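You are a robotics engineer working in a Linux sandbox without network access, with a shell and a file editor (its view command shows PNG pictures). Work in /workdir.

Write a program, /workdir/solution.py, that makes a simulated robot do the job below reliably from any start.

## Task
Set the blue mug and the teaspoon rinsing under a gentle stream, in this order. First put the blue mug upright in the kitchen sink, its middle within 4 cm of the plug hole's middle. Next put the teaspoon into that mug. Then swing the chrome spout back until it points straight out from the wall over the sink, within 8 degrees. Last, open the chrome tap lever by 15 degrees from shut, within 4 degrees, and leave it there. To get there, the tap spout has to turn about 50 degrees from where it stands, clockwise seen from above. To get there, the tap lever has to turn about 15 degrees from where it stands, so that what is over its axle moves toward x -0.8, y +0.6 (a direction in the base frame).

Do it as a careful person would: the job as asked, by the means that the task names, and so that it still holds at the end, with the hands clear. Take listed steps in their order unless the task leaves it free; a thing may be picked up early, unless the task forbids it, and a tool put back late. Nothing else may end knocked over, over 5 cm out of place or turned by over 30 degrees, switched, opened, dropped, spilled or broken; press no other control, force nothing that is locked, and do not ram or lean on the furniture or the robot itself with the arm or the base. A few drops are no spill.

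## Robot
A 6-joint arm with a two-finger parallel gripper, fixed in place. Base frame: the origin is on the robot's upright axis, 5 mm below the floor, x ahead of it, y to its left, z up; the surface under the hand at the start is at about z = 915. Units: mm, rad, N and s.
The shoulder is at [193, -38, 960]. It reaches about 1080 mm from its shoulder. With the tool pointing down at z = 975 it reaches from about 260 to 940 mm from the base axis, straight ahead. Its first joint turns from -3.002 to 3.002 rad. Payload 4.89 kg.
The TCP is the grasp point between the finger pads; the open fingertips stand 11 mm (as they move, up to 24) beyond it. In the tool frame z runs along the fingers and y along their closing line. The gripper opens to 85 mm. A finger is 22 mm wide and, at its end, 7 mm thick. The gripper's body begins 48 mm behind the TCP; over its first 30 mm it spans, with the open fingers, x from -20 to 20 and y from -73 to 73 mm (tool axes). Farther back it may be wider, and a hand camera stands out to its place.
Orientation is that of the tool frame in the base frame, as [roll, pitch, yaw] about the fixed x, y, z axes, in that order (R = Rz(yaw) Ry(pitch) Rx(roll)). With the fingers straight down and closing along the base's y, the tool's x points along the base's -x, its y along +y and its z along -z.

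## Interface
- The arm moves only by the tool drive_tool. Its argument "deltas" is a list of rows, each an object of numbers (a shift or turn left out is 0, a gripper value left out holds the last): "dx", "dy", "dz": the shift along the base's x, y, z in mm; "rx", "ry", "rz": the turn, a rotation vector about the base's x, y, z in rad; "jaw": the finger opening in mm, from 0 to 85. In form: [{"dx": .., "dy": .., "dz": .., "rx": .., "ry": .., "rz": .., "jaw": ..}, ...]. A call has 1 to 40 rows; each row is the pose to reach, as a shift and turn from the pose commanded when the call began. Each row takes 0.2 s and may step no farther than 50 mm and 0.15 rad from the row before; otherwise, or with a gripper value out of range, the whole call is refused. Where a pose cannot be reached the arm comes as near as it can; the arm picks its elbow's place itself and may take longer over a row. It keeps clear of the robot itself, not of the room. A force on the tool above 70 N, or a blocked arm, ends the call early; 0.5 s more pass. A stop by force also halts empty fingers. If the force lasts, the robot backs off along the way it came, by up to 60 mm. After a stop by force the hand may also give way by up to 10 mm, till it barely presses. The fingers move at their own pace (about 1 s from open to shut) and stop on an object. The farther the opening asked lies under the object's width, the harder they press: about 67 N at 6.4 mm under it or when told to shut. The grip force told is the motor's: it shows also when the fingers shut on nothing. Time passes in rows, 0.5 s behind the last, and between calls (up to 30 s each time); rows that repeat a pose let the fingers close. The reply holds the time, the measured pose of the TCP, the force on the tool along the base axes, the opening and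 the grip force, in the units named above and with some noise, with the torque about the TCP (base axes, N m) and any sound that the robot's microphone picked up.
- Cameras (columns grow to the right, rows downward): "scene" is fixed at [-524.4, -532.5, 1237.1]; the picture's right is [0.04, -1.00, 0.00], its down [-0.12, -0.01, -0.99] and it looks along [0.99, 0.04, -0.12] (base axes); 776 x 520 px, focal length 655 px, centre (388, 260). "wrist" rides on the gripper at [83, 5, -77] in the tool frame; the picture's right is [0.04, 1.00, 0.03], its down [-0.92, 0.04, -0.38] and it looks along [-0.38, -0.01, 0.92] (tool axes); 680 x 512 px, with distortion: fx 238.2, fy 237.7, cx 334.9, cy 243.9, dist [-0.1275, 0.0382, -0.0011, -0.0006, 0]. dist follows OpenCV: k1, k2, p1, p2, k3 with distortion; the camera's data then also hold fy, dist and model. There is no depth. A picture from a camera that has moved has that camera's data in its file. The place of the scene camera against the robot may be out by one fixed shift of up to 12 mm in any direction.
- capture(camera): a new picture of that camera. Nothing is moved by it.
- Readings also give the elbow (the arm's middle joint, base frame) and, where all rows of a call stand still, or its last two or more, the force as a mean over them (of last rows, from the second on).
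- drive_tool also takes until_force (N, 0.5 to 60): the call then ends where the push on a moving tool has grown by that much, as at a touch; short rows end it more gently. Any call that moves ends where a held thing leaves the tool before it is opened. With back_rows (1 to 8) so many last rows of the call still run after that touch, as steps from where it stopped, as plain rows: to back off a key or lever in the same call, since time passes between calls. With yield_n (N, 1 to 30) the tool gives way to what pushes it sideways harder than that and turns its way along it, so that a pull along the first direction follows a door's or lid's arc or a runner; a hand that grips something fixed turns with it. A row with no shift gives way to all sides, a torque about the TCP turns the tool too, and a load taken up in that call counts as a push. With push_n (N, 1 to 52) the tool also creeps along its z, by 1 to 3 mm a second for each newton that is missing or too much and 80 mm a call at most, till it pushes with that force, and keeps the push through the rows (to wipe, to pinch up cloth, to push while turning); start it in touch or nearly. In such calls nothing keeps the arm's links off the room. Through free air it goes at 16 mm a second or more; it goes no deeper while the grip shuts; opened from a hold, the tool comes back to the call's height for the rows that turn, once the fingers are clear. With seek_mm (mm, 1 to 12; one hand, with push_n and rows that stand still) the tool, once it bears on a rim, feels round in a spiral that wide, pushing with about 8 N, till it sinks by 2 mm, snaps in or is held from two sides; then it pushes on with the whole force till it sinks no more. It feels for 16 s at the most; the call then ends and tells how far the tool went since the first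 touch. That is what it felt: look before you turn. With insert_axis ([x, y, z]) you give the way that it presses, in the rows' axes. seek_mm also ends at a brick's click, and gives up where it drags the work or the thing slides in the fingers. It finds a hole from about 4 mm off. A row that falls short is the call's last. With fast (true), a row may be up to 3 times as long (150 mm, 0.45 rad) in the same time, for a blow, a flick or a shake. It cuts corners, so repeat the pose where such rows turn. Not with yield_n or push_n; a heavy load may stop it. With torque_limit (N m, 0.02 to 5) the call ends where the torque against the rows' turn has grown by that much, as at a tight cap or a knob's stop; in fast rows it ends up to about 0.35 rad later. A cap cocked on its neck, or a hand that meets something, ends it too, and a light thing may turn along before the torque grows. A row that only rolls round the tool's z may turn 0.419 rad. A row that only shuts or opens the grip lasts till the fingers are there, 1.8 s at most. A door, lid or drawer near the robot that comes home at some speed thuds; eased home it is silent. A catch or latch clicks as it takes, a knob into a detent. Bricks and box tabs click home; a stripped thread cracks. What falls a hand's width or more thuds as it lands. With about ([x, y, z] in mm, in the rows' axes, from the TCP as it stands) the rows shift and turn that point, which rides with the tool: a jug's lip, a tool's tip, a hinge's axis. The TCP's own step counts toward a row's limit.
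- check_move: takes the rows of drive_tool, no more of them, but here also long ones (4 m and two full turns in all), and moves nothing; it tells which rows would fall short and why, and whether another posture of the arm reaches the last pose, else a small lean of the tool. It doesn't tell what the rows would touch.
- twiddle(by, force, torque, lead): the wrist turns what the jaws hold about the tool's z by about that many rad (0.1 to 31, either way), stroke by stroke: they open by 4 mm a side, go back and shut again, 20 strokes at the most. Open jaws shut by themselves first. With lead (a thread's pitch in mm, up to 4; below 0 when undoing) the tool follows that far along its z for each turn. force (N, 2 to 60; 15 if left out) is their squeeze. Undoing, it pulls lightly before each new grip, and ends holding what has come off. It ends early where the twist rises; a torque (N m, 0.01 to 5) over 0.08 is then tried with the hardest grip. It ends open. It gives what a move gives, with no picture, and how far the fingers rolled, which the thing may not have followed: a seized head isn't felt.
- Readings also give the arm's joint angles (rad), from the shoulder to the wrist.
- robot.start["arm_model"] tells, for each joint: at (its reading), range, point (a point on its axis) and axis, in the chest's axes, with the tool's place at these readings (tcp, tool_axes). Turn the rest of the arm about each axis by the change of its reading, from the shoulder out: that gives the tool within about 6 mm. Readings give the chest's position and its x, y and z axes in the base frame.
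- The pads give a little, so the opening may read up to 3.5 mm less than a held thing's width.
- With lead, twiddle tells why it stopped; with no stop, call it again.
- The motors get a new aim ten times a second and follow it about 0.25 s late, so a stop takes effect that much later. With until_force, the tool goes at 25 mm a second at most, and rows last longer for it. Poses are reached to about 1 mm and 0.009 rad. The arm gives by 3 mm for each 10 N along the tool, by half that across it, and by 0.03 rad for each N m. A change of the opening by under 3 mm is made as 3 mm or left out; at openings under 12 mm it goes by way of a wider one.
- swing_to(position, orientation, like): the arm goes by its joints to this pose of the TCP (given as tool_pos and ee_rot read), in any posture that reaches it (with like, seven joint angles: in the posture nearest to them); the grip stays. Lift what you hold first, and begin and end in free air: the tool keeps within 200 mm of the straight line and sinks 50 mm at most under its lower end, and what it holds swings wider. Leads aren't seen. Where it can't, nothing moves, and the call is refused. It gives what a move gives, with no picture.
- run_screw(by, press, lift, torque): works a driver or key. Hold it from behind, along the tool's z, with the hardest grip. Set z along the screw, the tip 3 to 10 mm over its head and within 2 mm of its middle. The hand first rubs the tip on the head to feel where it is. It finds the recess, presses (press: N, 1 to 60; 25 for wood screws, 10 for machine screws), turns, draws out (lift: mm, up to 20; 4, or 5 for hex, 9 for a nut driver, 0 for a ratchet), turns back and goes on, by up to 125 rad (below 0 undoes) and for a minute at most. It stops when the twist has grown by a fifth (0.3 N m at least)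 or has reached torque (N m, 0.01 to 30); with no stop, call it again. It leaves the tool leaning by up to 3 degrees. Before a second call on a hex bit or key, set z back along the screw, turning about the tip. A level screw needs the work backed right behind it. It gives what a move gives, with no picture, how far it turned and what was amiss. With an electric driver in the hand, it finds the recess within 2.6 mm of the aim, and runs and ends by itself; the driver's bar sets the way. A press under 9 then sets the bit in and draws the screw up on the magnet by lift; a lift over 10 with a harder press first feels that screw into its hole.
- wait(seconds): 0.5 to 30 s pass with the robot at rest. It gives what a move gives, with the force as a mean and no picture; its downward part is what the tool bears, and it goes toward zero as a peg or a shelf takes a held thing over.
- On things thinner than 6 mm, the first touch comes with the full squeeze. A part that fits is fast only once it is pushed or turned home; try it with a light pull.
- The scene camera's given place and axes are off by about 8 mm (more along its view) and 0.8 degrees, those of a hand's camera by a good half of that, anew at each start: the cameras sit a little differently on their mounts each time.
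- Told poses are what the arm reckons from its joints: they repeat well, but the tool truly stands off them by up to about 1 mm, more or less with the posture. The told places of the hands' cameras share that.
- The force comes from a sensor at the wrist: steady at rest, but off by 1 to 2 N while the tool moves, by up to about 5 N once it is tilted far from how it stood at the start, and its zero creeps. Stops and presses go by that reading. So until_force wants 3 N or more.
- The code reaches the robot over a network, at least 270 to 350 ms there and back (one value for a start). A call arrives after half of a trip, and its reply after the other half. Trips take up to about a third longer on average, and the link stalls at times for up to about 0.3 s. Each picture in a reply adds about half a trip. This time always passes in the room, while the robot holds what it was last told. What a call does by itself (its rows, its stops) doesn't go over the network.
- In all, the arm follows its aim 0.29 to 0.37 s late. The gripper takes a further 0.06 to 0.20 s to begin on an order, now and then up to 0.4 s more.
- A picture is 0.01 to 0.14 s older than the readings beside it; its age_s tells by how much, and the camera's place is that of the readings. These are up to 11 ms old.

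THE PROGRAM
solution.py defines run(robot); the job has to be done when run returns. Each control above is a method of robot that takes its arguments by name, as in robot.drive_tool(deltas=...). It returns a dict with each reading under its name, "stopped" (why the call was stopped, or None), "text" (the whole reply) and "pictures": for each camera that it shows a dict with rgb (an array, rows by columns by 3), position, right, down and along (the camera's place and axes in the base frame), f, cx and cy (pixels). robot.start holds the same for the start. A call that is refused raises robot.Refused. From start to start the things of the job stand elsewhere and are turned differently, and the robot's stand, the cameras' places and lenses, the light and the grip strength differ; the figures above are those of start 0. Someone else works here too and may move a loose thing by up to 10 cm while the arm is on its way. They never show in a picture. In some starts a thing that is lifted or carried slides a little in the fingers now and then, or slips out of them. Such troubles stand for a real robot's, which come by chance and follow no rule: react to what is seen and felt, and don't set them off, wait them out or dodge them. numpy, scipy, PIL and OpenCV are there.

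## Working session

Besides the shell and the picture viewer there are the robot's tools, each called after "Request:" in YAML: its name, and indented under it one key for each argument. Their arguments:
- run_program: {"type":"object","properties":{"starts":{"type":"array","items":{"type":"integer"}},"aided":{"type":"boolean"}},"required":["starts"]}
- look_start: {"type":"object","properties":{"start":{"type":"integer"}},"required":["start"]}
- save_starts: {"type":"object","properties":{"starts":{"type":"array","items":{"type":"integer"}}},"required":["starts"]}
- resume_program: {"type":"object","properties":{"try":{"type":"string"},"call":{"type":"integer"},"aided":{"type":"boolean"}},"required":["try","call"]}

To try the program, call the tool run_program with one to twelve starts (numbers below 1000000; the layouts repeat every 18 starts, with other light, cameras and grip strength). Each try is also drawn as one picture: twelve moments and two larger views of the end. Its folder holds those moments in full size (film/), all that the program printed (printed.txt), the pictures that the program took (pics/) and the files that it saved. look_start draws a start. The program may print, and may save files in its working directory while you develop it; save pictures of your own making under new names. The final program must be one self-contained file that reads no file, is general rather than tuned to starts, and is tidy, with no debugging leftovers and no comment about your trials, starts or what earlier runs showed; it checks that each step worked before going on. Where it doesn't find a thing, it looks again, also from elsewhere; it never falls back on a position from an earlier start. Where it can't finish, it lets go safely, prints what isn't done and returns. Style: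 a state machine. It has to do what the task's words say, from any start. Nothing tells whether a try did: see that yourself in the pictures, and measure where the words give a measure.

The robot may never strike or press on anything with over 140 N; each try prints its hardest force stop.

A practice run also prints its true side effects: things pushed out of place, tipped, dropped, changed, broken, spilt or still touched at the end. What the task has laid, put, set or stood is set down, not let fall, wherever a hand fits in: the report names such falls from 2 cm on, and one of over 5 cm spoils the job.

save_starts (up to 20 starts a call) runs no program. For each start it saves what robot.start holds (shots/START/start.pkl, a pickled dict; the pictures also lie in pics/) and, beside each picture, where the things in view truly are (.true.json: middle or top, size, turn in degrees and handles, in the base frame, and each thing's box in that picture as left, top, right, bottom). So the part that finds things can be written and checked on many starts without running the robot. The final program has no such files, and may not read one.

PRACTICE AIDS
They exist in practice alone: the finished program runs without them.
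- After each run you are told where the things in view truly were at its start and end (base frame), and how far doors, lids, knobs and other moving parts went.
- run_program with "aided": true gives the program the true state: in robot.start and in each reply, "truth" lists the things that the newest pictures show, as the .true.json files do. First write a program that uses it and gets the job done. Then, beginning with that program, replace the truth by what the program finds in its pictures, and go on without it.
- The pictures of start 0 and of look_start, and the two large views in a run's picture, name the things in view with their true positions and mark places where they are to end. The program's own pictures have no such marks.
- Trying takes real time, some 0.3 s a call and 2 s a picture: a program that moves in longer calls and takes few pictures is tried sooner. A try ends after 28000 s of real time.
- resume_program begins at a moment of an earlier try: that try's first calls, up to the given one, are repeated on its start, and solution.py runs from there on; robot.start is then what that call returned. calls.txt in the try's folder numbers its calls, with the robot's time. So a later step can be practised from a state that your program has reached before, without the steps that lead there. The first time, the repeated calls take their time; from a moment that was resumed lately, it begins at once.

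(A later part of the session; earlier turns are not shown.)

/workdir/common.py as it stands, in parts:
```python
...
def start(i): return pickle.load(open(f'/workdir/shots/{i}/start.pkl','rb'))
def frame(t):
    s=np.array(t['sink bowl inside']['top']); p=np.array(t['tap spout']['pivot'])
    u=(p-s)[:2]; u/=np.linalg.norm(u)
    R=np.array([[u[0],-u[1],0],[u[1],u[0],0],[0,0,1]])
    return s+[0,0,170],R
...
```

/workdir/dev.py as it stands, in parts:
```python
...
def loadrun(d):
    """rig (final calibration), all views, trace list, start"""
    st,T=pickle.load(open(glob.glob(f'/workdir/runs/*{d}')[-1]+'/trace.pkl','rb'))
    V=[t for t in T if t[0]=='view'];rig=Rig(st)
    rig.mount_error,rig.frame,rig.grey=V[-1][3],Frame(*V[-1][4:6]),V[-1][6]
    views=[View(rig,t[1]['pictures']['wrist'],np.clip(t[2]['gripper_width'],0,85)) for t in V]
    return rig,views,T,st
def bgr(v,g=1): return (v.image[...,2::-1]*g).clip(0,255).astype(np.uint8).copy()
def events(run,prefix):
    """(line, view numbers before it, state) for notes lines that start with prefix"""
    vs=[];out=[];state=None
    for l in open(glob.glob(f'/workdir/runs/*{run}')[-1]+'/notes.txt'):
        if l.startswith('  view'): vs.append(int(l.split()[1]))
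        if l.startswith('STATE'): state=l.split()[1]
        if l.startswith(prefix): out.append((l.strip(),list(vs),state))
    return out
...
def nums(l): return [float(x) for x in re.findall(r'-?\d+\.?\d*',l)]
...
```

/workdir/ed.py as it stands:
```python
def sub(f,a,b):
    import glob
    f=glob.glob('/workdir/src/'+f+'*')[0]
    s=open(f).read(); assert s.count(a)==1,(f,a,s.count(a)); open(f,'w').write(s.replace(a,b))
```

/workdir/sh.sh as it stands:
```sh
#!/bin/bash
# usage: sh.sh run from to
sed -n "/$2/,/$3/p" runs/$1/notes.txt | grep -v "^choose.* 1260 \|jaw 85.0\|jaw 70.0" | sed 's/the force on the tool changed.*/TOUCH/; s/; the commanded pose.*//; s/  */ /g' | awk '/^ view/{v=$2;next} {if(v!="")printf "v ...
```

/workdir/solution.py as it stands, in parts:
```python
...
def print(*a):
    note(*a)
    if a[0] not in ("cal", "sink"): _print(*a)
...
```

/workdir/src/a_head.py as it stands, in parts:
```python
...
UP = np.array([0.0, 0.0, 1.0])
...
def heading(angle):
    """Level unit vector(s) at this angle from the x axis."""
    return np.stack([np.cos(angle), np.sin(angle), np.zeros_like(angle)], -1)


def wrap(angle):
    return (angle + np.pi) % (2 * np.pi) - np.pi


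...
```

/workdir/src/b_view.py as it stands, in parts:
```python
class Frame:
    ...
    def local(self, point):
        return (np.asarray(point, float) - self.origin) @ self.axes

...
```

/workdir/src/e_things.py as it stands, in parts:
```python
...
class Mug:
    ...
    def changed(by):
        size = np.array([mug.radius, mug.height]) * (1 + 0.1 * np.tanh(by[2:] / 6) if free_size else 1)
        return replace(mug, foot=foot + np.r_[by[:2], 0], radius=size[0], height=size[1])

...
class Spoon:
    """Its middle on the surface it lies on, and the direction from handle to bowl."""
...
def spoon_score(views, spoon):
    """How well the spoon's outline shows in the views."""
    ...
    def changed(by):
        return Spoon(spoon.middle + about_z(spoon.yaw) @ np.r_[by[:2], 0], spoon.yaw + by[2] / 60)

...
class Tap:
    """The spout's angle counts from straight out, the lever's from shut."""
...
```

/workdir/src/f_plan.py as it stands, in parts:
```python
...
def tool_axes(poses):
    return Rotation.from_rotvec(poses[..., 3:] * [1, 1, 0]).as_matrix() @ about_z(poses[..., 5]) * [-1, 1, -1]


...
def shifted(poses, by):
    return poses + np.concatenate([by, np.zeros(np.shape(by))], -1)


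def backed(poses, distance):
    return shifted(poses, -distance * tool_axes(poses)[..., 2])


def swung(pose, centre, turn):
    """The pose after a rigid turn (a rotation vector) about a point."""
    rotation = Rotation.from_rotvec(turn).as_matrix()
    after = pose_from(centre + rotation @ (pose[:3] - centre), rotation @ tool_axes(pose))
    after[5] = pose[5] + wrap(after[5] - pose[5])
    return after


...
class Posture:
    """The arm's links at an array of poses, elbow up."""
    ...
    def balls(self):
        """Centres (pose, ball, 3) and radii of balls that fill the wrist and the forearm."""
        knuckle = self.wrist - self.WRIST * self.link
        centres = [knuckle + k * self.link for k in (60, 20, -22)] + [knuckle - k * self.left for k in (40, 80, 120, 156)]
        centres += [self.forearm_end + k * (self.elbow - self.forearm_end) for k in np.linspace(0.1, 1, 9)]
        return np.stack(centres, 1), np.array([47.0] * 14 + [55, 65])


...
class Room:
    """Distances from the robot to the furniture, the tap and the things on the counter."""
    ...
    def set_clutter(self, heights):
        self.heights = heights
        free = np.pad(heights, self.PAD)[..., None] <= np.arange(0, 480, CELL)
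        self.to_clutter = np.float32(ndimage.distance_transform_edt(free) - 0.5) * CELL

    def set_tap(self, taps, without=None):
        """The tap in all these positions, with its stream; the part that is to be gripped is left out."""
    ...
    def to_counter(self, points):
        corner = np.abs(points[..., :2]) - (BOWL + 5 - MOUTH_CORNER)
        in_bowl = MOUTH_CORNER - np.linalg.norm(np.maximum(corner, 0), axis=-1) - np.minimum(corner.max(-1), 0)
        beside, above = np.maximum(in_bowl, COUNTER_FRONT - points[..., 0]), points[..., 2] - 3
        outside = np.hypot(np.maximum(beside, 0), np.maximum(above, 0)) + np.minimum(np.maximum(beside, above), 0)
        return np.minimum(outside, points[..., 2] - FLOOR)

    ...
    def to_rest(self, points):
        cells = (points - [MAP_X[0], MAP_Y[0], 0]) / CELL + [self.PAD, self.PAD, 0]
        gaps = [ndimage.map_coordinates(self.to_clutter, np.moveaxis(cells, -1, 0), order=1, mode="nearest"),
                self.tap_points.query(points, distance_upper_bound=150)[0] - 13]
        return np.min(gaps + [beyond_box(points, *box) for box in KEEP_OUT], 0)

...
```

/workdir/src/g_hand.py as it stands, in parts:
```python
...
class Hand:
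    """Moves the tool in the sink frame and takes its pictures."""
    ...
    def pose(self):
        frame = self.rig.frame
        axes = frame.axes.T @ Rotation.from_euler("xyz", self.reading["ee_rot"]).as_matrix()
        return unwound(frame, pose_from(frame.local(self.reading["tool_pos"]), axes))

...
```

Request:
run_program:
  starts: [192,196,202,203,206,209]

```text
start 192: the program ran to its end; ended at 554 s after 358 calls; force stops 0; side effects: none; picture: runs/014_start192/film.png
truly, at the start (base frame, mm): mug middle [658.0, 256.0, 962.0], turned 10.0 degrees; sink bowl inside top [679.0, -224.0, 745.0], turned -92.0 degrees; teaspoon middle [447.0, 201.0, 922.0], turned -177.0 degrees; tap spout middle [862.0, -290.0, 1187.0], turned to 50.0 degrees (shut 0.0, open 60.0); tap lever middle [912.0, -292.0, 987.0], turned to 0.0 degrees (shut 0.0, open 40.0)
truly, at the end (base frame, mm): mug middle [728.0, -222.0, 792.0], turned 11.0 degrees; sink bowl inside top [679.0, -224.0, 745.0], turned -92.0 degrees; tap spout middle [836.0, -229.0, 1187.0], turned to -0.3 degrees (shut 0.0, open 60.0); tap lever middle [907.0, -291.0, 986.0], turned to 16.0 degrees (shut 0.0, open 40.0); energy drink can middle [748.0, 123.0, 976.0], turned 158.0 degrees
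truly, parts that move: tap spout turns from 0 (shut) to 60 (open) degrees: 50 at the start, -0.3 to 50 on the way, -0.3 at the end; tap lever turns from 0 (shut) to 40 (open) degrees: 0 at the start, 0 to 16 on the way, 16 at the end; kettle switch turns from 0 (shut) to 14 (open) degrees: -0 at the start, -0 to -0 on the way, -0 at the end; kettle lid turns from 0 (shut) to 82 (open) degrees: -0 at the start, -0 to -0 on the way, -0 at the end; toaster browning dial turns from 0 (shut) to 250 (open) degrees: 100 at the start, 100 to 100 on the way, 100 at the end; toaster lever slides from 0 (shut) to 76 (open) mm: -0 at the start, -0 to -0 on the way, -0 at the end; third spray bottle trigger turns from 0 (shut) to 20 (open) degrees: -0 at the start, -0 to -0 on the way, -0 at the end; toaster cancel button slides from 0 (shut) to 2 (open) mm: -0 at the start, -0 to -0 on the way, -0 at the end
pick_spoon: the fingers shut to 0.0 mm
place_spoon: practice drop
Done.

start 196: the program ran to its end; ended at 431 s after 277 calls; force stops 0; side effects: none; picture: runs/014_start196/film.png
truly, at the start (base frame, mm): mug middle [631.0, 273.0, 962.0], turned -87.0 degrees; sink bowl inside top [662.0, -203.0, 744.0], turned -87.0 degrees; teaspoon middle [463.0, 106.0, 921.0], turned 147.0 degrees; tap spout middle [850.0, -251.0, 1187.0], turned to 50.0 degrees (shut 0.0, open 60.0); tap lever middle [900.0, -248.0, 986.0], turned to 0.0 degrees (shut 0.0, open 40.0)
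truly, at the end (base frame, mm): mug middle [689.0, -218.0, 792.0], turned -99.0 degrees; sink bowl inside top [662.0, -203.0, 744.0], turned -87.0 degrees; teaspoon middle [706.0, -185.0, 814.0], turned -132.0 degrees; tap spout middle [819.0, -193.0, 1187.0], turned to 0.1 degrees (shut 0.0, open 60.0); tap lever middle [895.0, -249.0, 985.0], turned to 15.9 degrees (shut 0.0, open 40.0)
truly, parts that move: tap spout turns from 0 (shut) to 60 (open) degrees: 50 at the start, 0.1 to 50.5 on the way, 0.1 at the end; tap lever turns from 0 (shut) to 40 (open) degrees: 0 at the start, 0 to 15.9 on the way, 15.9 at the end; kettle lid turns from 0 (shut) to 82 (open) degrees: -0 at the start, -0 to -0 on the way, -0 at the end; kettle switch turns from 0 (shut) to 14 (open) degrees: -0 at the start, -0 to -0 on the way, -0 at the end; toaster browning dial turns from 0 (shut) to 250 (open) degrees: 100 at the start, 100 to 100 on the way, 100 at the end; toaster lever slides from 0 (shut) to 76 (open) mm: -0 at the start, -0 to -0 on the way, -0 at the end; toaster cancel button slides from 0 (shut) to 2 (open) mm: -0 at the start, -0 to -0 on the way, -0 at the end
place_spoon: practice drop
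Done.

start 202: the program ran to its end; ended at 539 s after 379 calls; force stops 0; side effects: none; picture: runs/014_start202/film.png
truly, at the start (base frame, mm): mug middle [585.0, 184.0, 967.0], turned -96.0 degrees; sink bowl inside top [588.0, -286.0, 749.0], turned -96.0 degrees; teaspoon middle [722.0, 84.0, 926.0], turned 7.0 degrees; tap spout middle [765.0, -366.0, 1191.0], turned to 50.0 degrees (shut 0.0, open 60.0); tap lever middle [815.0, -372.0, 991.0], turned to 0.0 degrees (shut 0.0, open 40.0); noodle cup middle [443.0, 83.0, 967.0], turned -56.0 degrees
truly, at the end (base frame, mm): mug middle [617.0, -307.0, 797.0], turned -95.0 degrees; sink bowl inside top [588.0, -286.0, 749.0], turned -96.0 degrees; teaspoon middle [613.0, -296.0, 814.0], turned 62.0 degrees; tap spout middle [745.0, -304.0, 1191.0], turned to -0.0 degrees (shut 0.0, open 60.0); tap lever middle [810.0, -371.0, 990.0], turned to 15.3 degrees (shut 0.0, open 40.0); noodle cup middle [443.0, 83.0, 967.0], turned -56.0 degrees
truly, parts that move: tap spout turns from 0 (shut) to 60 (open) degrees: 50 at the start, -0 to 50.3 on the way, -0 at the end; tap lever turns from 0 (shut) to 40 (open) degrees: 0 at the start, 0 to 15.3 on the way, 15.3 at the end; kettle lid turns from 0 (shut) to 82 (open) degrees: -0 at the start, -0 to -0 on the way, -0 at the end; kettle switch turns from 0 (shut) to 14 (open) degrees: 0 at the start, 0 to 0 on the way, 0 at the end; toaster browning dial turns from 0 (shut) to 250 (open) degrees: 100 at the start, 100 to 100 on the way, 100 at the end; toaster lever slides from 0 (shut) to 76 (open) mm: -0 at the start, -0 to -0 on the way, -0 at the end; toaster cancel button slides from 0 (shut) to 2 (open) mm: -0 at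 the start, -0 to -0 on the way, -0 at the end; left counter sink cupboard door turns from 0 (shut) to 94 (open) degrees: 0 at the start, 0 to 0 on the way, 0 at the end
pick_mug: the mug is no longer there
place_spoon: practice drop
Done.

start 203: the program ran to its end; ended at 461 s after 280 calls; force stops 0; side effects: none; picture: runs/014_start203/film.png
truly, at the start (base frame, mm): mug middle [574.0, 208.0, 949.0], turned -96.0 degrees; sink bowl inside top [640.0, -277.0, 731.0], turned -94.0 degrees; teaspoon middle [445.0, 153.0, 908.0], turned 131.0 degrees; tap spout middle [820.0, -349.0, 1173.0], turned to 50.0 degrees (shut 0.0, open 60.0); tap lever middle [870.0, -352.0, 973.0], turned to 0.0 degrees (shut 0.0, open 40.0)
truly, at the end (base frame, mm): mug middle [669.0, -297.0, 779.0], turned -95.0 degrees; sink bowl inside top [640.0, -277.0, 731.0], turned -94.0 degrees; teaspoon middle [731.0, -124.0, 738.0], turned -29.0 degrees; tap spout middle [820.0, -349.0, 1173.0], turned to 50.0 degrees (shut 0.0, open 60.0); tap lever middle [870.0, -352.0, 973.0], turned to 0.0 degrees (shut 0.0, open 40.0)
truly, parts that move: tap spout turns from 0 (shut) to 60 (open) degrees: 50 at the start, 50 to 50 on the way, 50 at the end; tap lever turns from 0 (shut) to 40 (open) degrees: 0 at the start, 0 to 0 on the way, 0 at the end; kettle switch turns from 0 (shut) to 14 (open) degrees: 0 at the start, 0 to 0 on the way, 0 at the end; kettle lid turns from 0 (shut) to 82 (open) degrees: -0 at the start, -0 to -0 on the way, -0 at the end; toaster browning dial turns from 0 (shut) to 250 (open) degrees: 100 at the start, 100 to 100 on the way, 100 at the end; toaster lever slides from 0 (shut) to 76 (open) mm: -0 at the start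, -0 to -0 on the way, -0 at the end; toaster cancel button slides from 0 (shut) to 2 (open) mm: -0 at the start, -0 to -0 on the way, -0 at the end; left counter sink cupboard door turns from 0 (shut) to 94 (open) degrees: 0 at the start, 0 to 0 on the way, 0 at the end
pick_mug: the mug is no longer there
place_spoon: practice drop
drag_spoon: stopped in row 30: the arm was blocked (forearm on something outside); the commanded pose is now the measured one
drag_spoon: stopped in row 30: the arm was blocked (forearm on something outside); the commanded pose is now the measured one
drag_spoon: stopped in row 31: the arm was blocked (forearm on something outside); the commanded pose is now the measured one
drag_spoon: stopped in row 30: the arm was blocked (forearm on something outside); the commanded pose is now the measured one
drag_spoon: stopped in row 30: the arm was blocked (forearm on something outside); the commanded pose is now the measured one
Not done: the teaspoon into the mug; the spout straight out; the lever open.

start 206: the program ran to its end; ended at 613 s after 418 calls; force stops 0; side effects: none; picture: runs/014_start206/film.png
truly, at the start (base frame, mm): mug middle [702.0, -135.0, 954.0], turned -40.0 degrees; sink bowl inside top [381.0, -581.0, 736.0], turned -128.0 degrees; teaspoon middle [477.0, -143.0, 913.0], turned -125.0 degrees; tap spout middle [489.0, -743.0, 1179.0], turned to 50.0 degrees (shut 0.0, open 60.0); tap lever middle [528.0, -774.0, 978.0], turned to 0.0 degrees (shut 0.0, open 40.0)
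truly, at the end (base frame, mm): mug middle [420.0, -612.0, 784.0], turned -38.0 degrees; sink bowl inside top [381.0, -581.0, 736.0], turned -128.0 degrees; teaspoon middle [415.0, -599.0, 801.0], turned -171.0 degrees; tap spout middle [504.0, -678.0, 1179.0], turned to -0.6 degrees (shut 0.0, open 60.0); tap lever middle [524.0, -771.0, 978.0], turned to 14.9 degrees (shut 0.0, open 40.0)
truly, parts that move: tap spout turns from 0 (shut) to 60 (open) degrees: 50 at the start, -0.6 to 50 on the way, -0.6 at the end; tap lever turns from 0 (shut) to 40 (open) degrees: 0 at the start, 0 to 14.9 on the way, 14.9 at the end; kettle lid turns from 0 (shut) to 82 (open) degrees: -0 at the start, -0 to -0 on the way, -0 at the end; kettle switch turns from 0 (shut) to 14 (open) degrees: 0 at the start, 0 to 0 on the way, 0 at the end; toaster browning dial turns from 0 (shut) to 250 (open) degrees: 100 at the start, 100 to 100 on the way, 100 at the end; toaster lever slides from 0 (shut) to 76 (open) mm: -0 at the start, -0 to -0 on the way, -0 at the end; toaster cancel button slides from 0 (shut) to 2 (open) mm: -0 at the start, -0 to -0 on the way, -0 at the end
find_mug: no upright blue mug is in sight
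place_spoon: practice drop
Done.

start 209: the program ran to its end; ended at 753 s after 619 calls; force stops 0; side effects: none; picture: runs/014_start209/film.png
truly, at the start (base frame, mm): mug middle [628.0, 301.0, 964.0], turned -56.0 degrees; sink bowl inside top [682.0, -158.0, 746.0], turned -87.0 degrees; teaspoon middle [471.0, 146.0, 923.0], turned 13.0 degrees; tap spout middle [870.0, -209.0, 1188.0], turned to 50.0 degrees (shut 0.0, open 60.0); tap lever middle [920.0, -206.0, 988.0], turned to 0.0 degrees (shut 0.0, open 40.0)
truly, at the end (base frame, mm): mug middle [722.0, -168.0, 794.0], turned -49.0 degrees; sink bowl inside top [682.0, -158.0, 746.0], turned -87.0 degrees; teaspoon middle [728.0, -138.0, 818.0], turned -133.0 degrees; tap spout middle [839.0, -150.0, 1188.0], turned to -0.0 degrees (shut 0.0, open 60.0); tap lever middle [915.0, -206.0, 987.0], turned to 15.2 degrees (shut 0.0, open 40.0); energy drink can middle [738.0, 186.0, 977.0], turned 99.0 degrees
truly, parts that move: tap spout turns from 0 (shut) to 60 (open) degrees: 50 at the start, -0 to 50.7 on the way, -0 at the end; tap lever turns from 0 (shut) to 40 (open) degrees: 0 at the start, 0 to 15.2 on the way, 15.2 at the end; kettle lid turns from 0 (shut) to 82 (open) degrees: -0 at the start, -0 to -0 on the way, -0 at the end; kettle switch turns from 0 (shut) to 14 (open) degrees: 0 at the start, 0 to 0 on the way, 0 at the end; toaster browning dial turns from 0 (shut) to 250 (open) degrees: 100 at the start, 100 to 100 on the way, 100 at the end; toaster lever slides from 0 (shut) to 76 (open) mm: -0 at the start, -0 to -0 on the way, -0 at the end; toaster cancel button slides from 0 (shut) to 2 (open) mm: -0 at the start, -0 to -0 on the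 way, -0 at the end
place_spoon: practice drop
Done.
```

```bash
cd /workdir; cat > f.sh <<'E'
#!/bin/bash
./sh.sh $1 "$2" "$3" | grep -v "mv t" | sed 's/Spoon(middle=/S/g; s/Mug(foot=/M/; s/STATE //' | cut -c1-150
E
chmod +x f.sh; echo 192; ./sh.sh 014_start192 "STATE FIND_SPOON" "practice" | sed 's/Spoon(middle=/S/g' | cut -c1-150 | head -22; echo 203; ./sh.sh 014_start203 "practice" "blocked"| sed 's/Spoon(middle=/S/g' | tail -9; echo 206;  ./f.sh 014_start206 "FIND_SINK" "PLACE_MUG"; echo 209; ./f.sh 014_start209 practice CHECK_SPOUT | cut -c1-120
```

```text
192
STATE FIND_SPOON
v35 guess S[-248. 416. 0.] yaw=3.25 score=0.22) S[ 70. 666. 0.] yaw=5.97 score=0.08) S[ 34. 272. 0.] yaw=0.05 score=0.06)
v37 close S[-246. 416. 0.] yaw=3.19 score=0.36) S[-248.48 416.44 0. ] yaw=3.23 score=0.35)
STATE PICK_SPOON
choose 20 40 44.938 38.735 [-212.29 419.8 25.38 -0.06 0.61 0.09]
v38 S[-248.89 416.74 0. ] yaw=3.24 score=0.43)
 mv t 192.0 3 [-189.69 421.35 78.13 -0.06 0.61 0.09] jaw 30.0 29.9 0.0 [0.4, 1.3, 1.8] 
 mv t 197.1 29 [-212.69 421.09 25.53 -0.06 0.61 0.1 ] jaw 30.0 29.9 0.1 [0.7, 1.3, 2.1] stopped in row 21: TOUCH
touch [ 0.04 0.63 0.15 -0. 0. -0. ]
 mv t 199.7 3 [-212.6 421.19 25.73 -0.07 0.61 0.11] jaw 0.0 0.0 56.4 [0.2, 1.9, 3.0] 
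pick_spoon: the fingers shut to 0.0 mm
v39  mv t 203.0 3 [-212.6 421.19 25.83 -0.07 0.61 0.11] jaw 24.0 23.9 0.0 [0.2, 1.6, 1.8] 
STATE FIND_SPOON
v41 close S[-230.6 493.19 0. ] yaw=3.19 score=0.4) S[-231.02 494.95 0. ] yaw=3.14 score=0.24)
STATE PICK_SPOON
choose 30 40 44.938 36.913 [-194.67 494.77 25.38 0. 0.61 -0. ]
v42 S[-231.91 495.19 0. ] yaw=3.23 score=0.33)
 mv t 222.6 3 [-171.51 494.77 78.13 0.01 0.61 -0. ] jaw 30.0 30.4 0.1 [0.7, 0.9, 1.6] 
 mv t 228.1 31 [-195.37 498.49 25.43 -0.06 0.61 0.09] jaw 30.0 30.4 0.2 [1.1, 1.3, 1.9] stopped in row 23: TOUCH
touch [ 0.34 0.09 0.05 -0.01 0. 0. ]
 mv t 230.5 3 [-195.38 498.79 25.93 -0.06 0.61 0.09] jaw 0.0 8.1 70.8 [1.0, 0.8, 3.6] 
 mv t 232.9 7 [-173.12 500.22 76.93 -0.05 0.61 0.09] jaw 0.0 8.1 70.8 [0.5, 1.3, 1.0] 
203
STATE FIND_SPOON
v62 close S[ 81.69 159.78 -170. ] yaw=5.81 score=0.5) S[ 81.43 161.34 -170. ] yaw=5.84 score=0.34)
STATE PICK_SPOON
choose 0 40 -20.525
STATE DRAG_SPOON
drag [-35. -60.62 0. ] 19.637
choose 6 432 17.74 17.74 [-21.54 102.56 -96.69 0.45 -0.26 1.05]
 mv t 300.1 3 [ 33.35 115.85 -74.88 0.17 -0.25 -2.02] jaw 0.0 0.0 39.8 [0.0, -0.6, 0.4] 
 mv t 313.9 36 [ 29.26 183.32 -137.78 0.44 -0.28 1.05] jaw 0.0 0.0 39.1 [-1.3, -0.6, 2.6] stopped in row 30: the arm was blocked (forearm on something outside)
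206
FIND_SINK
v0 search 0.869
v2 search 0.681
v15 cal 4616 [ 7.64 0.44 1. -0.19 -0.27 -0.51 -6.89] 0.3
cal 4820 [ 7.73 0.53 0.95 -0.2 -0.26 -0.51 0.09] 0.27
sink [-9.7 2.2 2.5] -0.36 [ 0.9 -0.8 0. ] 0.88
v18 Tap(foot=[232.76 0.46 1.77] axle=[235. -59.5 52.5] spout=0.85 lever=0.0 score=0.57) 48.77
FIND_MUG
M[-45.21 550.85 0. ] radius=37.8 height=91.09 handle=0.0 score=0.64)
PICK_MUG
choose 96 114 58.368 58.368 [-80.52 550.85 85.09 0. 0. 1.57]
v19 M[-45.79 550.09 0. ] radius=37.8 height=91.09 handle=6.21 score=0.57)
v20 lifted M[-44.48 550.74 45. ] radius=37.8 height=91.09 handle=0.0 score=0.75)
PLACE_MUG
209
place_spoon: practice drop
CHECK_SPOON
v46 M[ 28.12 2.07 -170. ] radius=38.11 height=92.16 handle=5.38 score=0.48)
v47 bottom 0.281
FIND_SPOON
v49 close S[ -75.97 169.9 -170. ] yaw=0.31 score=0.47) S[ -76.54 170.01 -170. ] yaw=0.19 score=0.27)
PICK_SPOON
choose 0 40 -9.546
DRAG_SPOON
drag [ 35. -60.62 0. ] 18.926
choose 11 432 13.212 13.212 [-77. 76.39 -96.69 0.45 0.26 -1.05]
press [-0.6 -0.36 -4.01 -0. -0. -0. ]
FIND_SPOON
v51 close S[ -49.54 131.39 -170. ] yaw=0.94 score=0.5) S[ -50.73 130.1 -170. ] yaw=0.91 score=0.23)
PICK_SPOON
choose 16 40 36.052 28.163 [ -68.89 106.69 -144.36 0.28 -0.21 -2.23]
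v52 S[ -54.22 126. -170. ] yaw=1.02 score=0.39)
touch [ 0.03 -0.54 0.16 -0. -0. -0.01]
v53 PLACE_SPOON
choose 28 72 17.631 16.422 [ 30.59 3.34 -65.11 -0.85 0.49 -2.1 ]
v54 target M[ 30.07 5.85 -170. ] radius=36.34 height=96.39 handle=5.31 score=0.44)
spoon down [ 0.01 -0.57 3.51 -0. -0. 0. ]
CHECK_SPOON
v56 M[ 28.81 1.18 -170. ] radius=38.76 height=93.42 handle=5.38 score=0.48)
v57 bottom 0.241
FIND_SPOON
v63 guess S[212. 272. 0.] yaw=0.0 score=0.12) S[152. 270. 0.] yaw=3.19 score=0.08) S[-226. 552. 0.] yaw=0.47 score=0.07)
v65 close S[ 8. 458. 0.] yaw=3.25 score=0.12) S[ 12.11 464.43 0. ] yaw=3.11 score=0.14)
v67 close S[-158. 258. 0.] yaw=3.19 score=0.13) S[-158.33 265.98 0. ] yaw=3.09 score=0.22)
v69 close S[-102. 276. 0.] yaw=2.98 score=0.06) S[-103.34 272.22 0. ] yaw=3.16 score=0.2)
v71 close S[-146. 198. -170.] yaw=3.35 score=0.11) S[-144.53 206.11 -170. ] yaw=3.28 score=0.22)
v73 close S[ 162. 132. -170.] yaw=1.47 score=0.17) S[ 165.54 133.5 -170. ] yaw=1.65 score=0.24)
v75 close S[ 8. -144. -170.] yaw=3.3 score=0.49) S[ 15.87 -147.25 -170. ] yaw=3.25 score=0.3)
PICK_SPOON
choose 3 40 9.684 9.684 [ 47.53 -143.64 -144.25 -0.05 0.43 0.11]
v76 S[ 14.02 -141.97 -170. ] yaw=3.34 score=0.38)
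touch [ 0.45 -1.01 0.65 0.01 -0. -0. ]
v77 PLACE_SPOON
choose 40 72 21.289 21.289 [ 27.62 -2.23 -63.2 0.63 -0.63 0.78]
v78 target M[ 28.79 2.23 -170. ] radius=38.45 height=94.22 handle=5.31 score=0.42)
spoon down [ 0.43 -0.5 1.4 -0. 0. -0. ]
CHECK_SPOON
v80 M[ 28.02 2.13 -170. ] radius=38.03 height=92.8 handle=5.38 score=0.49)
v81 bottom 1.38
CHECK_SPOUT
```

View /workdir/runs/014_start203/film.png

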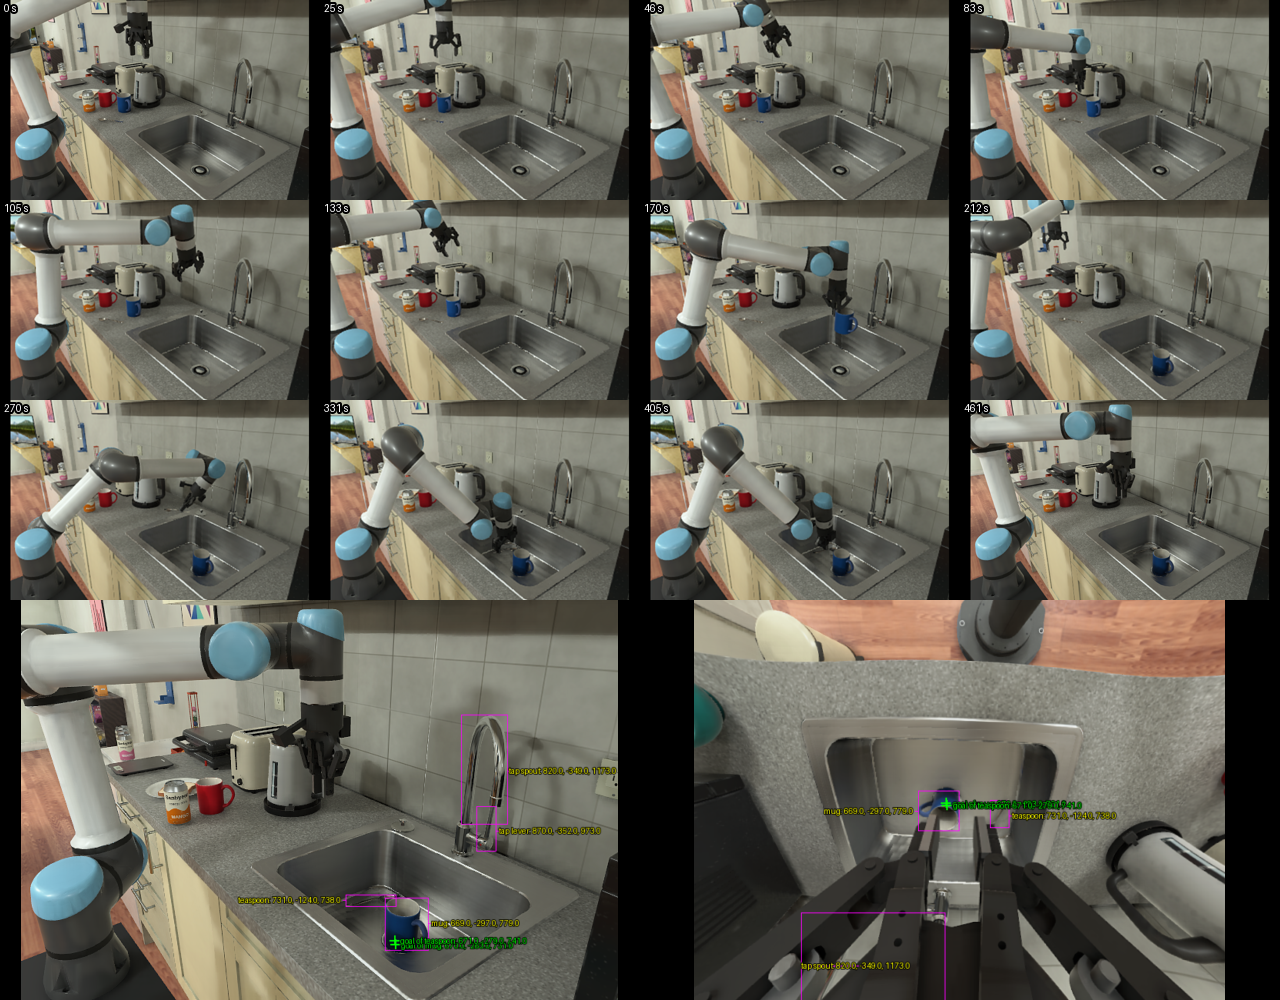

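```bash
cd /workdir && python3 - <<'E'
from dev import *
rig,views,T,st=loadrun('014_start203')
room=Room(rig); room.set_clutter([t for t in T if t[0]=='map'][-1][1]); room.set_tap([Tap(spout=.87)])
for t in T:
    if t[0]=='move' and t[4]['stopped'] and 'blocked' in t[4]['stopped']:
        class R: start=t[4]
        h=Hand(R,rig,room);p=h.pose[None];P=Posture(rig.frame,p);c,r=P.balls()
        print(p, (room.to_counter(c)-r)[0].round(), (room.to_rest(c)-r)[0].round())
print(c[0].round().T, P.elbow, rig.frame.local(t[4]['elbow']) if 0 else rig.frame.local(R.start['elbow']),P.left,P.forearm_end)
E
./f.sh 014_start206 "PLACE_MUG" "PICK_SPOON" | head -24; ./sh.sh 014_start209 "^target" "bottom" | head -12
```

```text
[[  29.26  183.32 -137.78    0.44   -0.28    1.05]] [ 81.  52.  27.  28.  21.  19.  19.  52.  89. 126. 163. 200. 237. 274. 305. 334.] [245. 256. 253. 271. 279. 265. 234. 263. 275. 286. 298. 309. 320. 326. 308. 294.]
[[  29.69  181.55 -138.08    0.45   -0.28    1.05]] [ 81.  52.  28.  28.  21.  18.  18.  51.  88. 125. 162. 199. 237. 274. 304. 334.] [245. 255. 255. 270. 279. 263. 231. 261. 273. 284. 296. 307. 319. 326. 308. 294.]
[[  28.79  179.98 -139.08    0.45   -0.27    1.05]] [ 81.  52.  28.  28.  21.  18.  18.  51.  88. 125. 162. 199. 236. 274. 304. 334.] [244. 255. 256. 270. 279. 261. 230. 260. 271. 283. 295. 306. 318. 326. 309. 294.]
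[[  29.66  180.44 -137.98    0.44   -0.28    1.05]] [ 81.  52.  28.  29.  21.  19.  19.  52.  89. 126. 163. 200. 237. 274. 305. 334.] [245. 255. 255. 270. 279. 262. 231. 260. 272. 284. 295. 307. 319. 326. 309. 294.]
[[  29.63  179.44 -137.78    0.44   -0.28    1.05]] [ 81.  52.  28.  28.  21.  19.  19.  52.  89. 126. 163. 200. 237. 274. 305. 334.] [245. 255. 256. 271. 279. 262. 230. 260. 271. 283. 295. 306. 318. 326. 309. 294.]
[[ -69. -104. -141. -141. -161. -180. -198. -206. -227. -248. -269. -290. -310. -331. -352. -373.]
 [  96.  116.  136.   91.   56.   21.  -11.   19.   30.   42.   54.   65.   77.   89.  100.  112.]
 [  71.   69.   68.   69.   69.   69.   69.  102.  139.  176.  213.  250.  287.  324.  361.  398.]] [[-373.41  112.1   397.75]] [-370.23  118.06  397.02] [[0.49 0.87 0.  ]] [[-186.97    8.36   68.89]]
PLACE_MUG
choose 23 24 111.125 52.952 [-65.44 -3.86 -49.1 0.01 -0.01 1.57]
mug down [ -0.07 -0.15 -29.9 -0. -0. 0. ]
CHECK_MUG
v22 M[ -30.19 -3.79 -170. ] radius=38.31 height=94.42 handle=0.14 score=0.25)
FIND_MUG
v35 M[142.28 650.51 0. ] radius=39.59 height=95.11 handle=1.82 score=0.0)
find_mug: no upright blue mug is in sight
v36 CHECK_MUG
v38 M[ -28.3 -4.97 -170. ] radius=39.91 height=95.19 handle=0.14 score=0.26)
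PICK_MUG
choose 108 114 61.368 47.096 [-64.98 -9.33 -84.91 0. 0. -1.43]
v39 M[ -29.29 -4.69 -170. ] radius=37.8 height=91.09 handle=0.14 score=0.24)
v40 lifted M[ -27.61 -5.07 -125. ] radius=37.8 height=91.09 handle=0.14 score=0.65)
PLACE_MUG
choose 22 24 105.389 105.389 [ -4.31 -5.08 -49.5 -0. -0.01 -1.43]
mug down [ 0.5 0.47 -30.2 0. -0.01 0. ]
CHECK_MUG
v42 M[ 31.42 1.22 -170. ] radius=37.52 height=91.66 handle=0.07 score=0.31)
FIND_SPOON
v55 guess S[-198. 402. 0.] yaw=4.76 score=0.31) S[-204. 302. 0.] yaw=1.26 score=0.12) S[-200. 464. 0.] yaw=1.62 score=0.07)
v57 close S[-198. 404. 0.] yaw=4.76 score=0.39) S[-198.97 402.92 0. ] yaw=4.77 score=0.4)
PICK_SPOON
target Mug(foot=[ 30.07 5.85 -170. ] radius=36.34 height=96.39 handle=5.31 score=0.44)
 mv t 362.6 36 [ 30.61 2.77 -61.6 -0.85 0.49 -2.1 ] jaw 0.0 0.0 41.3 [-0.9, 0.1, -0.3] stopped in row 31: TOUCH
spoon down [ 0.01 -0.57 3.51 -0. -0. 0. ]
 mv t 364.9 3 [ 30.52 3.07 -61.3 -0.85 0.49 -2.1 ] jaw 30.0 29.9 0.1 [-0.4, -0.3, -0.3] 
STATE CHECK_SPOON
v56 Mug(foot=[ 28.81 1.18 -170. ] radius=38.76 height=93.42 handle=5.38 score=0.48)
v57 bottom 0.241
target Mug(foot=[ 28.79 2.23 -170. ] radius=38.45 height=94.22 handle=5.31 score=0.42)
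 mv t 600.6 37 [ 28.05 -2.72 -61.8 0.63 -0.63 0.78] jaw 0.0 7.6 56.8 [1.7, 1.8, 1.8] stopped in row 33: TOUCH
spoon down [ 0.43 -0.5 1.4 -0. 0. -0. ]
 mv t 602.7 3 [ 28.06 -2.62 -61.8 0.63 -0.62 0.78] jaw 30.0 29.9 0.1 [1.5, 1.3, 1.1] 
STATE CHECK_SPOON
```

```bash
cd /workdir && ./sh.sh 014_start209 "practice" "bottom 0.241" | tail -19 | head -11; python3 - <<'E'
from dev import *
ims=[]
for r,ns in (('014_start206',(41,42)),('014_start209',(53,54)),('014_start192',(38,39))):
    rig,views,T,st=loadrun(r); ims.append(np.vstack([bgr(views[n])[20:400,90:590] for n in ns])); print(rig.grey)
cv2.imwrite('v/a.png',np.hstack(ims))
G=[]
for d in sorted(glob.glob('runs/009*')+glob.glob('runs/01[024]*')):
    if '203' in d: continue
    rig,views,T,st=loadrun(d[5:]); room=Room.__new__(Room)
    p=np.concatenate([t[1] for t in T if t[0]=='move' and not t[2]][4:]); c,r=Posture(rig.frame,p).balls()
    G.append((room.to_counter(c)-r).min(0))
print(np.sort(G,0)[[0,1,2,5,12]].round())
E
```

```text
STATE PICK_SPOON
choose 16 40 36.052 28.163 [ -68.89 106.69 -144.36 0.28 -0.21 -2.23]
v52 Spoon(middle=[ -54.22 126. -170. ] yaw=1.02 score=0.39)
 mv t 337.0 3 [-77.02 95.92 -86.6 0.28 -0.22 -2.23] jaw 30.0 30.2 0.1 [0.3, 0.4, 0.8] 
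 mv t 342.5 30 [ -69.81 100.29 -144.2 0.3 -0.18 -2.13] jaw 30.0 30.2 0.3 [0.6, 0.3, 1.4] stopped in row 23: TOUCH
touch [ 0.03 -0.54 0.16 -0. -0. -0.01]
 mv t 345.0 3 [ -69.73 99.99 -143.3 0.3 -0.19 -2.13] jaw 0.0 8.3 56.8 [1.4, 0.6, 2.6] 
 mv t 347.3 6 [-77.13 89.21 -87.4 0.3 -0.18 -2.12] jaw 0.0 8.3 57.3 [0.6, 0.5, -0.3] 
v53 STATE PLACE_SPOON
choose 28 72 17.631 16.422 [ 30.59 3.34 -65.11 -0.85 0.49 -2.1 ]
 mv t 352.9 18 [ 26.52 -3.25 145. -0.85 0.49 -2.1 ] jaw 0.0 8.6 56.5 [-1.5, -0.1, -0.3] 
[1.03 1.05 0.92]
[1.12 0.98 0.9 ]
[1.05 0.99 0.97]
[[ 16.  13.  13.  21.  21.  21.  21.  51.  84. 115. 135. 149. 167. 186. 197. 201.]
 [ 25.  20.  24.  22.  22.  22.  22.  51.  85. 118. 149. 172. 194. 204. 204. 201.]
 [ 26.  21.  25.  29.  29.  29.  29.  60.  86. 120. 149. 184. 199. 207. 205. 202.]
 [ 34.  33.  32.  33.  33.  33.  33.  64.  99. 129. 163. 190. 207. 217. 223. 209.]
 [ 66.  54.  45.  62.  53.  46.  46.  77. 111. 146. 176. 202. 231. 255. 278. 285.]]
```

View /workdir/v/a.png

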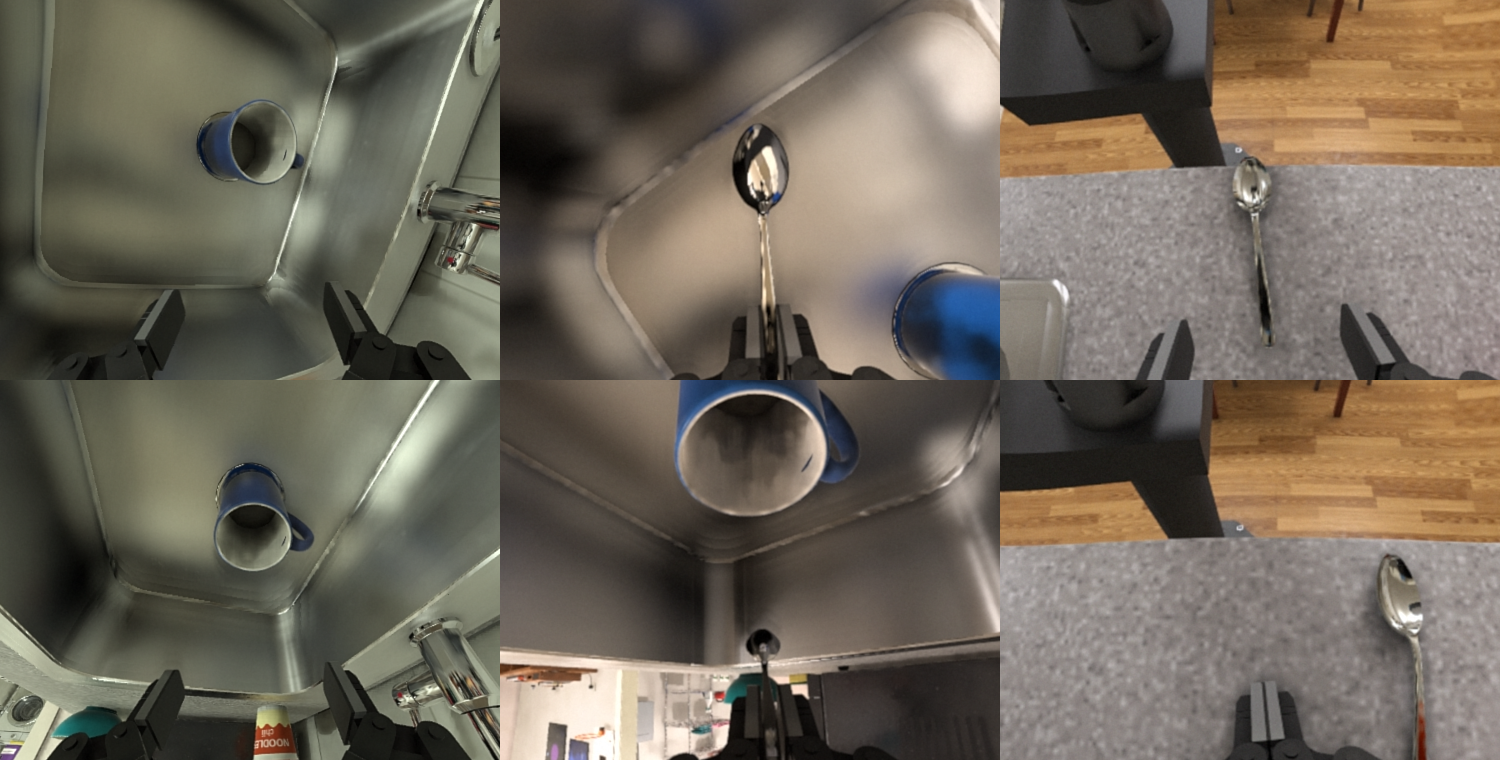

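```bash
cd /workdir && python3 - <<'E'
from ed import sub
sub('e','''def spoon_score(views, spoon):
    """How well the spoon's outline shows in the views."""
''','''def spoon_outline(spoon):
    """Points round the spoon's upper edge, and the outward direction at each."""
''')
sub('e','''    outward = heading(np.r_[normals, -normals] + spoon.yaw)
    score, seen''','''    return points, heading(np.r_[normals, -normals] + spoon.yaw)


def outline_score(views, points, outward):
    """How well an outline shows in the views."""
    score, seen''')
sub('e','-spoon_score(views, changed(by))','-outline_score(views, *spoon_outline(changed(by)))')
E
cat > t_held.py <<'E'
from dev import *
def cases():
  for d in sorted(glob.glob('runs/009*')+glob.glob('runs/01[024]*')+glob.glob('runs/01[5-9]*')):
    r=d[5:]; ev=events(r,'spoon down')
    if not ev: continue
    rig,views,T,st=loadrun(r)
    def pose(rd):
        class R: start=rd
        return Hand(R,rig,None).pose
    vi=[i for i,t in enumerate(T) if t[0]=='view']
    for e in ev:
        n=e[1][-1]; m=[x for x in events(r,'Spoon(') if x[1][-1]<n][-1]; a=nums(m[0])
        g=next(t for t in T[vi[m[1][-1]]:] if t[0]=='move' and t[3]<10)
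        yield r,views[n],views[m[1][-1]+1],Spoon(np.array(a[:3]),a[3]),pose(g[4]),pose(T[vi[n]][2]),pose(T[vi[m[1][-1]+1]][2])
E
python3 - <<'E'
from t_held import *
C=list(cases());pickle.dump(C,open('v/held.pkl','wb'))
th=np.arange(-30,91,3)
for r,v,v0,s,at,now,now0 in C:
    piv=backed(at,-20)[:3]; P,O=spoon_outline(s); S=[]
    for t in th:
        q=[]
        for sl in (-4,0,4,8):
          for sd in (-2,0,2):
            a=shifted(swung(swung(at,piv,-np.radians(t)*heading(s.yaw+np.pi/2)),piv,sd/80*UP),-sl*heading(s.yaw)); c=tool_axes(a)@tool_axes(now).T
            q.append(outline_score([v],now[:3]+(P-a[:3])@c,O@c))
        S.append(max(q))
    S=np.array(S);k=S.argmax()
    print(r,'flip',int(abs(wrap(at[5]-s.yaw))>1.5),'lean',round(np.degrees(np.hypot(*at[3:5]))),'best',th[k],S[k].round(2),'at0',S[abs(th)<4].max().round(2),'other',S[abs(th-th[k])>12].max().round(2))
E
```

```text
009_start181 flip 1 lean 35 best 0 0.39 at0 0.39 other 0.3
009_start182 flip 0 lean 30 best -9 0.17 at0 0.12 other 0.17
009_start185 flip 1 lean 35 best 0 0.5 at0 0.5 other 0.41
009_start186 flip 0 lean 35 best -6 0.1 at0 0.09 other 0.09
009_start188 flip 1 lean 35 best 0 0.34 at0 0.34 other 0.31
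009_start189 flip 1 lean 35 best 0 0.58 at0 0.58 other 0.44
009_start191 flip 0 lean 30 best -9 0.17 at0 0.17 other 0.16
009_start193 flip 0 lean 10 best 84 0.19 at0 0.11 other 0.12
009_start194 flip 0 lean 35 best -18 0.13 at0 0.1 other 0.1
009_start195 flip 0 lean 30 best -18 0.12 at0 0.11 other 0.12
009_start196 flip 1 lean 35 best 0 0.53 at0 0.53 other 0.44
009_start197 flip 0 lean 35 best 66 0.12 at0 0.09 other 0.11
010_start185 flip 1 lean 10 best 6 0.37 at0 0.27 other 0.32
012_start180 flip 1 lean 20 best 0 0.35 at0 0.35 other 0.26
012_start183 flip 1 lean 10 best 66 0.26 at0 0.25 other 0.26
012_start184 flip 1 lean 15 best 3 0.22 at0 0.22 other 0.17
012_start187 flip 1 lean 15 best -6 0.22 at0 0.21 other 0.2
012_start190 flip 1 lean 10 best 6 0.34 at0 0.27 other 0.29
014_start192 flip 0 lean 30 best 90 0.04 at0 0.0 other 0.01
014_start196 flip 1 lean 10 best 6 0.34 at0 0.3 other 0.27
014_start202 flip 1 lean 15 best 18 0.24 at0 0.21 other 0.23
014_start206 flip 1 lean 10 best 48 0.28 at0 0.27 other 0.27
014_start209 flip 1 lean 20 best 72 0.3 at0 0.06 other 0.14
014_start209 flip 1 lean 25 best 30 0.31 at0 0.23 other 0.29
```

```bash
cd /workdir && python3 - <<'E'
from dev import *
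for d in sorted(glob.glob('runs/009*')+glob.glob('runs/01[024]*')):
    L=open(d+'/notes.txt').read().split('\n');o=[];st=None;w=[]
    for l in L+['STATE x']:
        if l.startswith('STATE'):
            st=l.split()[1]
            if not st.startswith('PLACE') and w: o.append('/'.join(str(k) for k,_ in itertools.groupby(w))+f'@{F:.0f}'); w=[]
        m=re.search(r'jaw 0.0 ([\d.]+) ([\d.]+)',l)
        if m and st[:4] in('PICK','PLAC'):
            if not w:F=float(m[2])
            w.append(float(m[1]))
        if l.startswith('mug down'): o.append('md%.0f'%nums(l)[2])
    print(d[5:].replace('_start',' '),*o)
E
```

```text
009 181 md-36 6.1@30 8.4@29
009 182 md-35 6.5@77 8.1@77
009 185 md-35 6.0@30 8.4@30
009 186 md-34 6.4/6.0@79 8.4@80
009 188 md-33 6.3@55 8.4/0.0@55 8.4/0.0@54 8.0@54
009 189 md-35 6.4@30 8.5@30
009 191 md-35 5.5@73 8.5@74
009 193 md-32 6.5/6.1@95 8.5@95
009 194 md-35 6.4@37 8.0@37
009 195 md-35 6.4@37 8.5/0.0@37 8.1@37
009 196 md-35 6.0@33 8.0@34
009 197 md-35 6.4/6.0@44 8.0@44
010 180 md-35 6.5@95
010 184 md-35 6.0@37
010 185 md-35 6.3/6.0/6.3@30 8.1@30 8.1@30
010 196 md-35 6.4@34 8.0@33
012 180 md-36 6.5@95 md-35 6.5@94 0.0@69 0.0@85 7.5@96 8.0@96
012 183 md-36 6.5@54 8.0@54 8.0@55
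012 184 md-35 6.5@37 md-34 6.5/6.0@38 0.0@29 8.8/8.3@38 2.9/0.0@32 8.1/2.9@38
012 187 md-34 6.5@68 7.9@69 8.3@68
012 190 md-34 6.3@28 md-34 6.3@29 7.9@29 7.9@29
012 192 md-35 6.5@70 8.1@70
014 192 md-35 6.5@70 0.0@56 8.1@71 8.8@71
014 196 md-35 6.0@33 8.0@34 8.0@34
014 202 md-29 6.0/5.6@26 7.6/8.0@27 8.0/7.6@27
014 203 md-36 6.5@77 8.1/7.8@78
014 206 md-30 6.3/5.9@63 md-30 6.3/5.9@63 8.0@63 7.7/7.3@62
014 209 md-32 6.5@57 md-32 6.5/6.1@57 7.6@56 8.3/8.6/0.0@57 7.9/7.6@56
```

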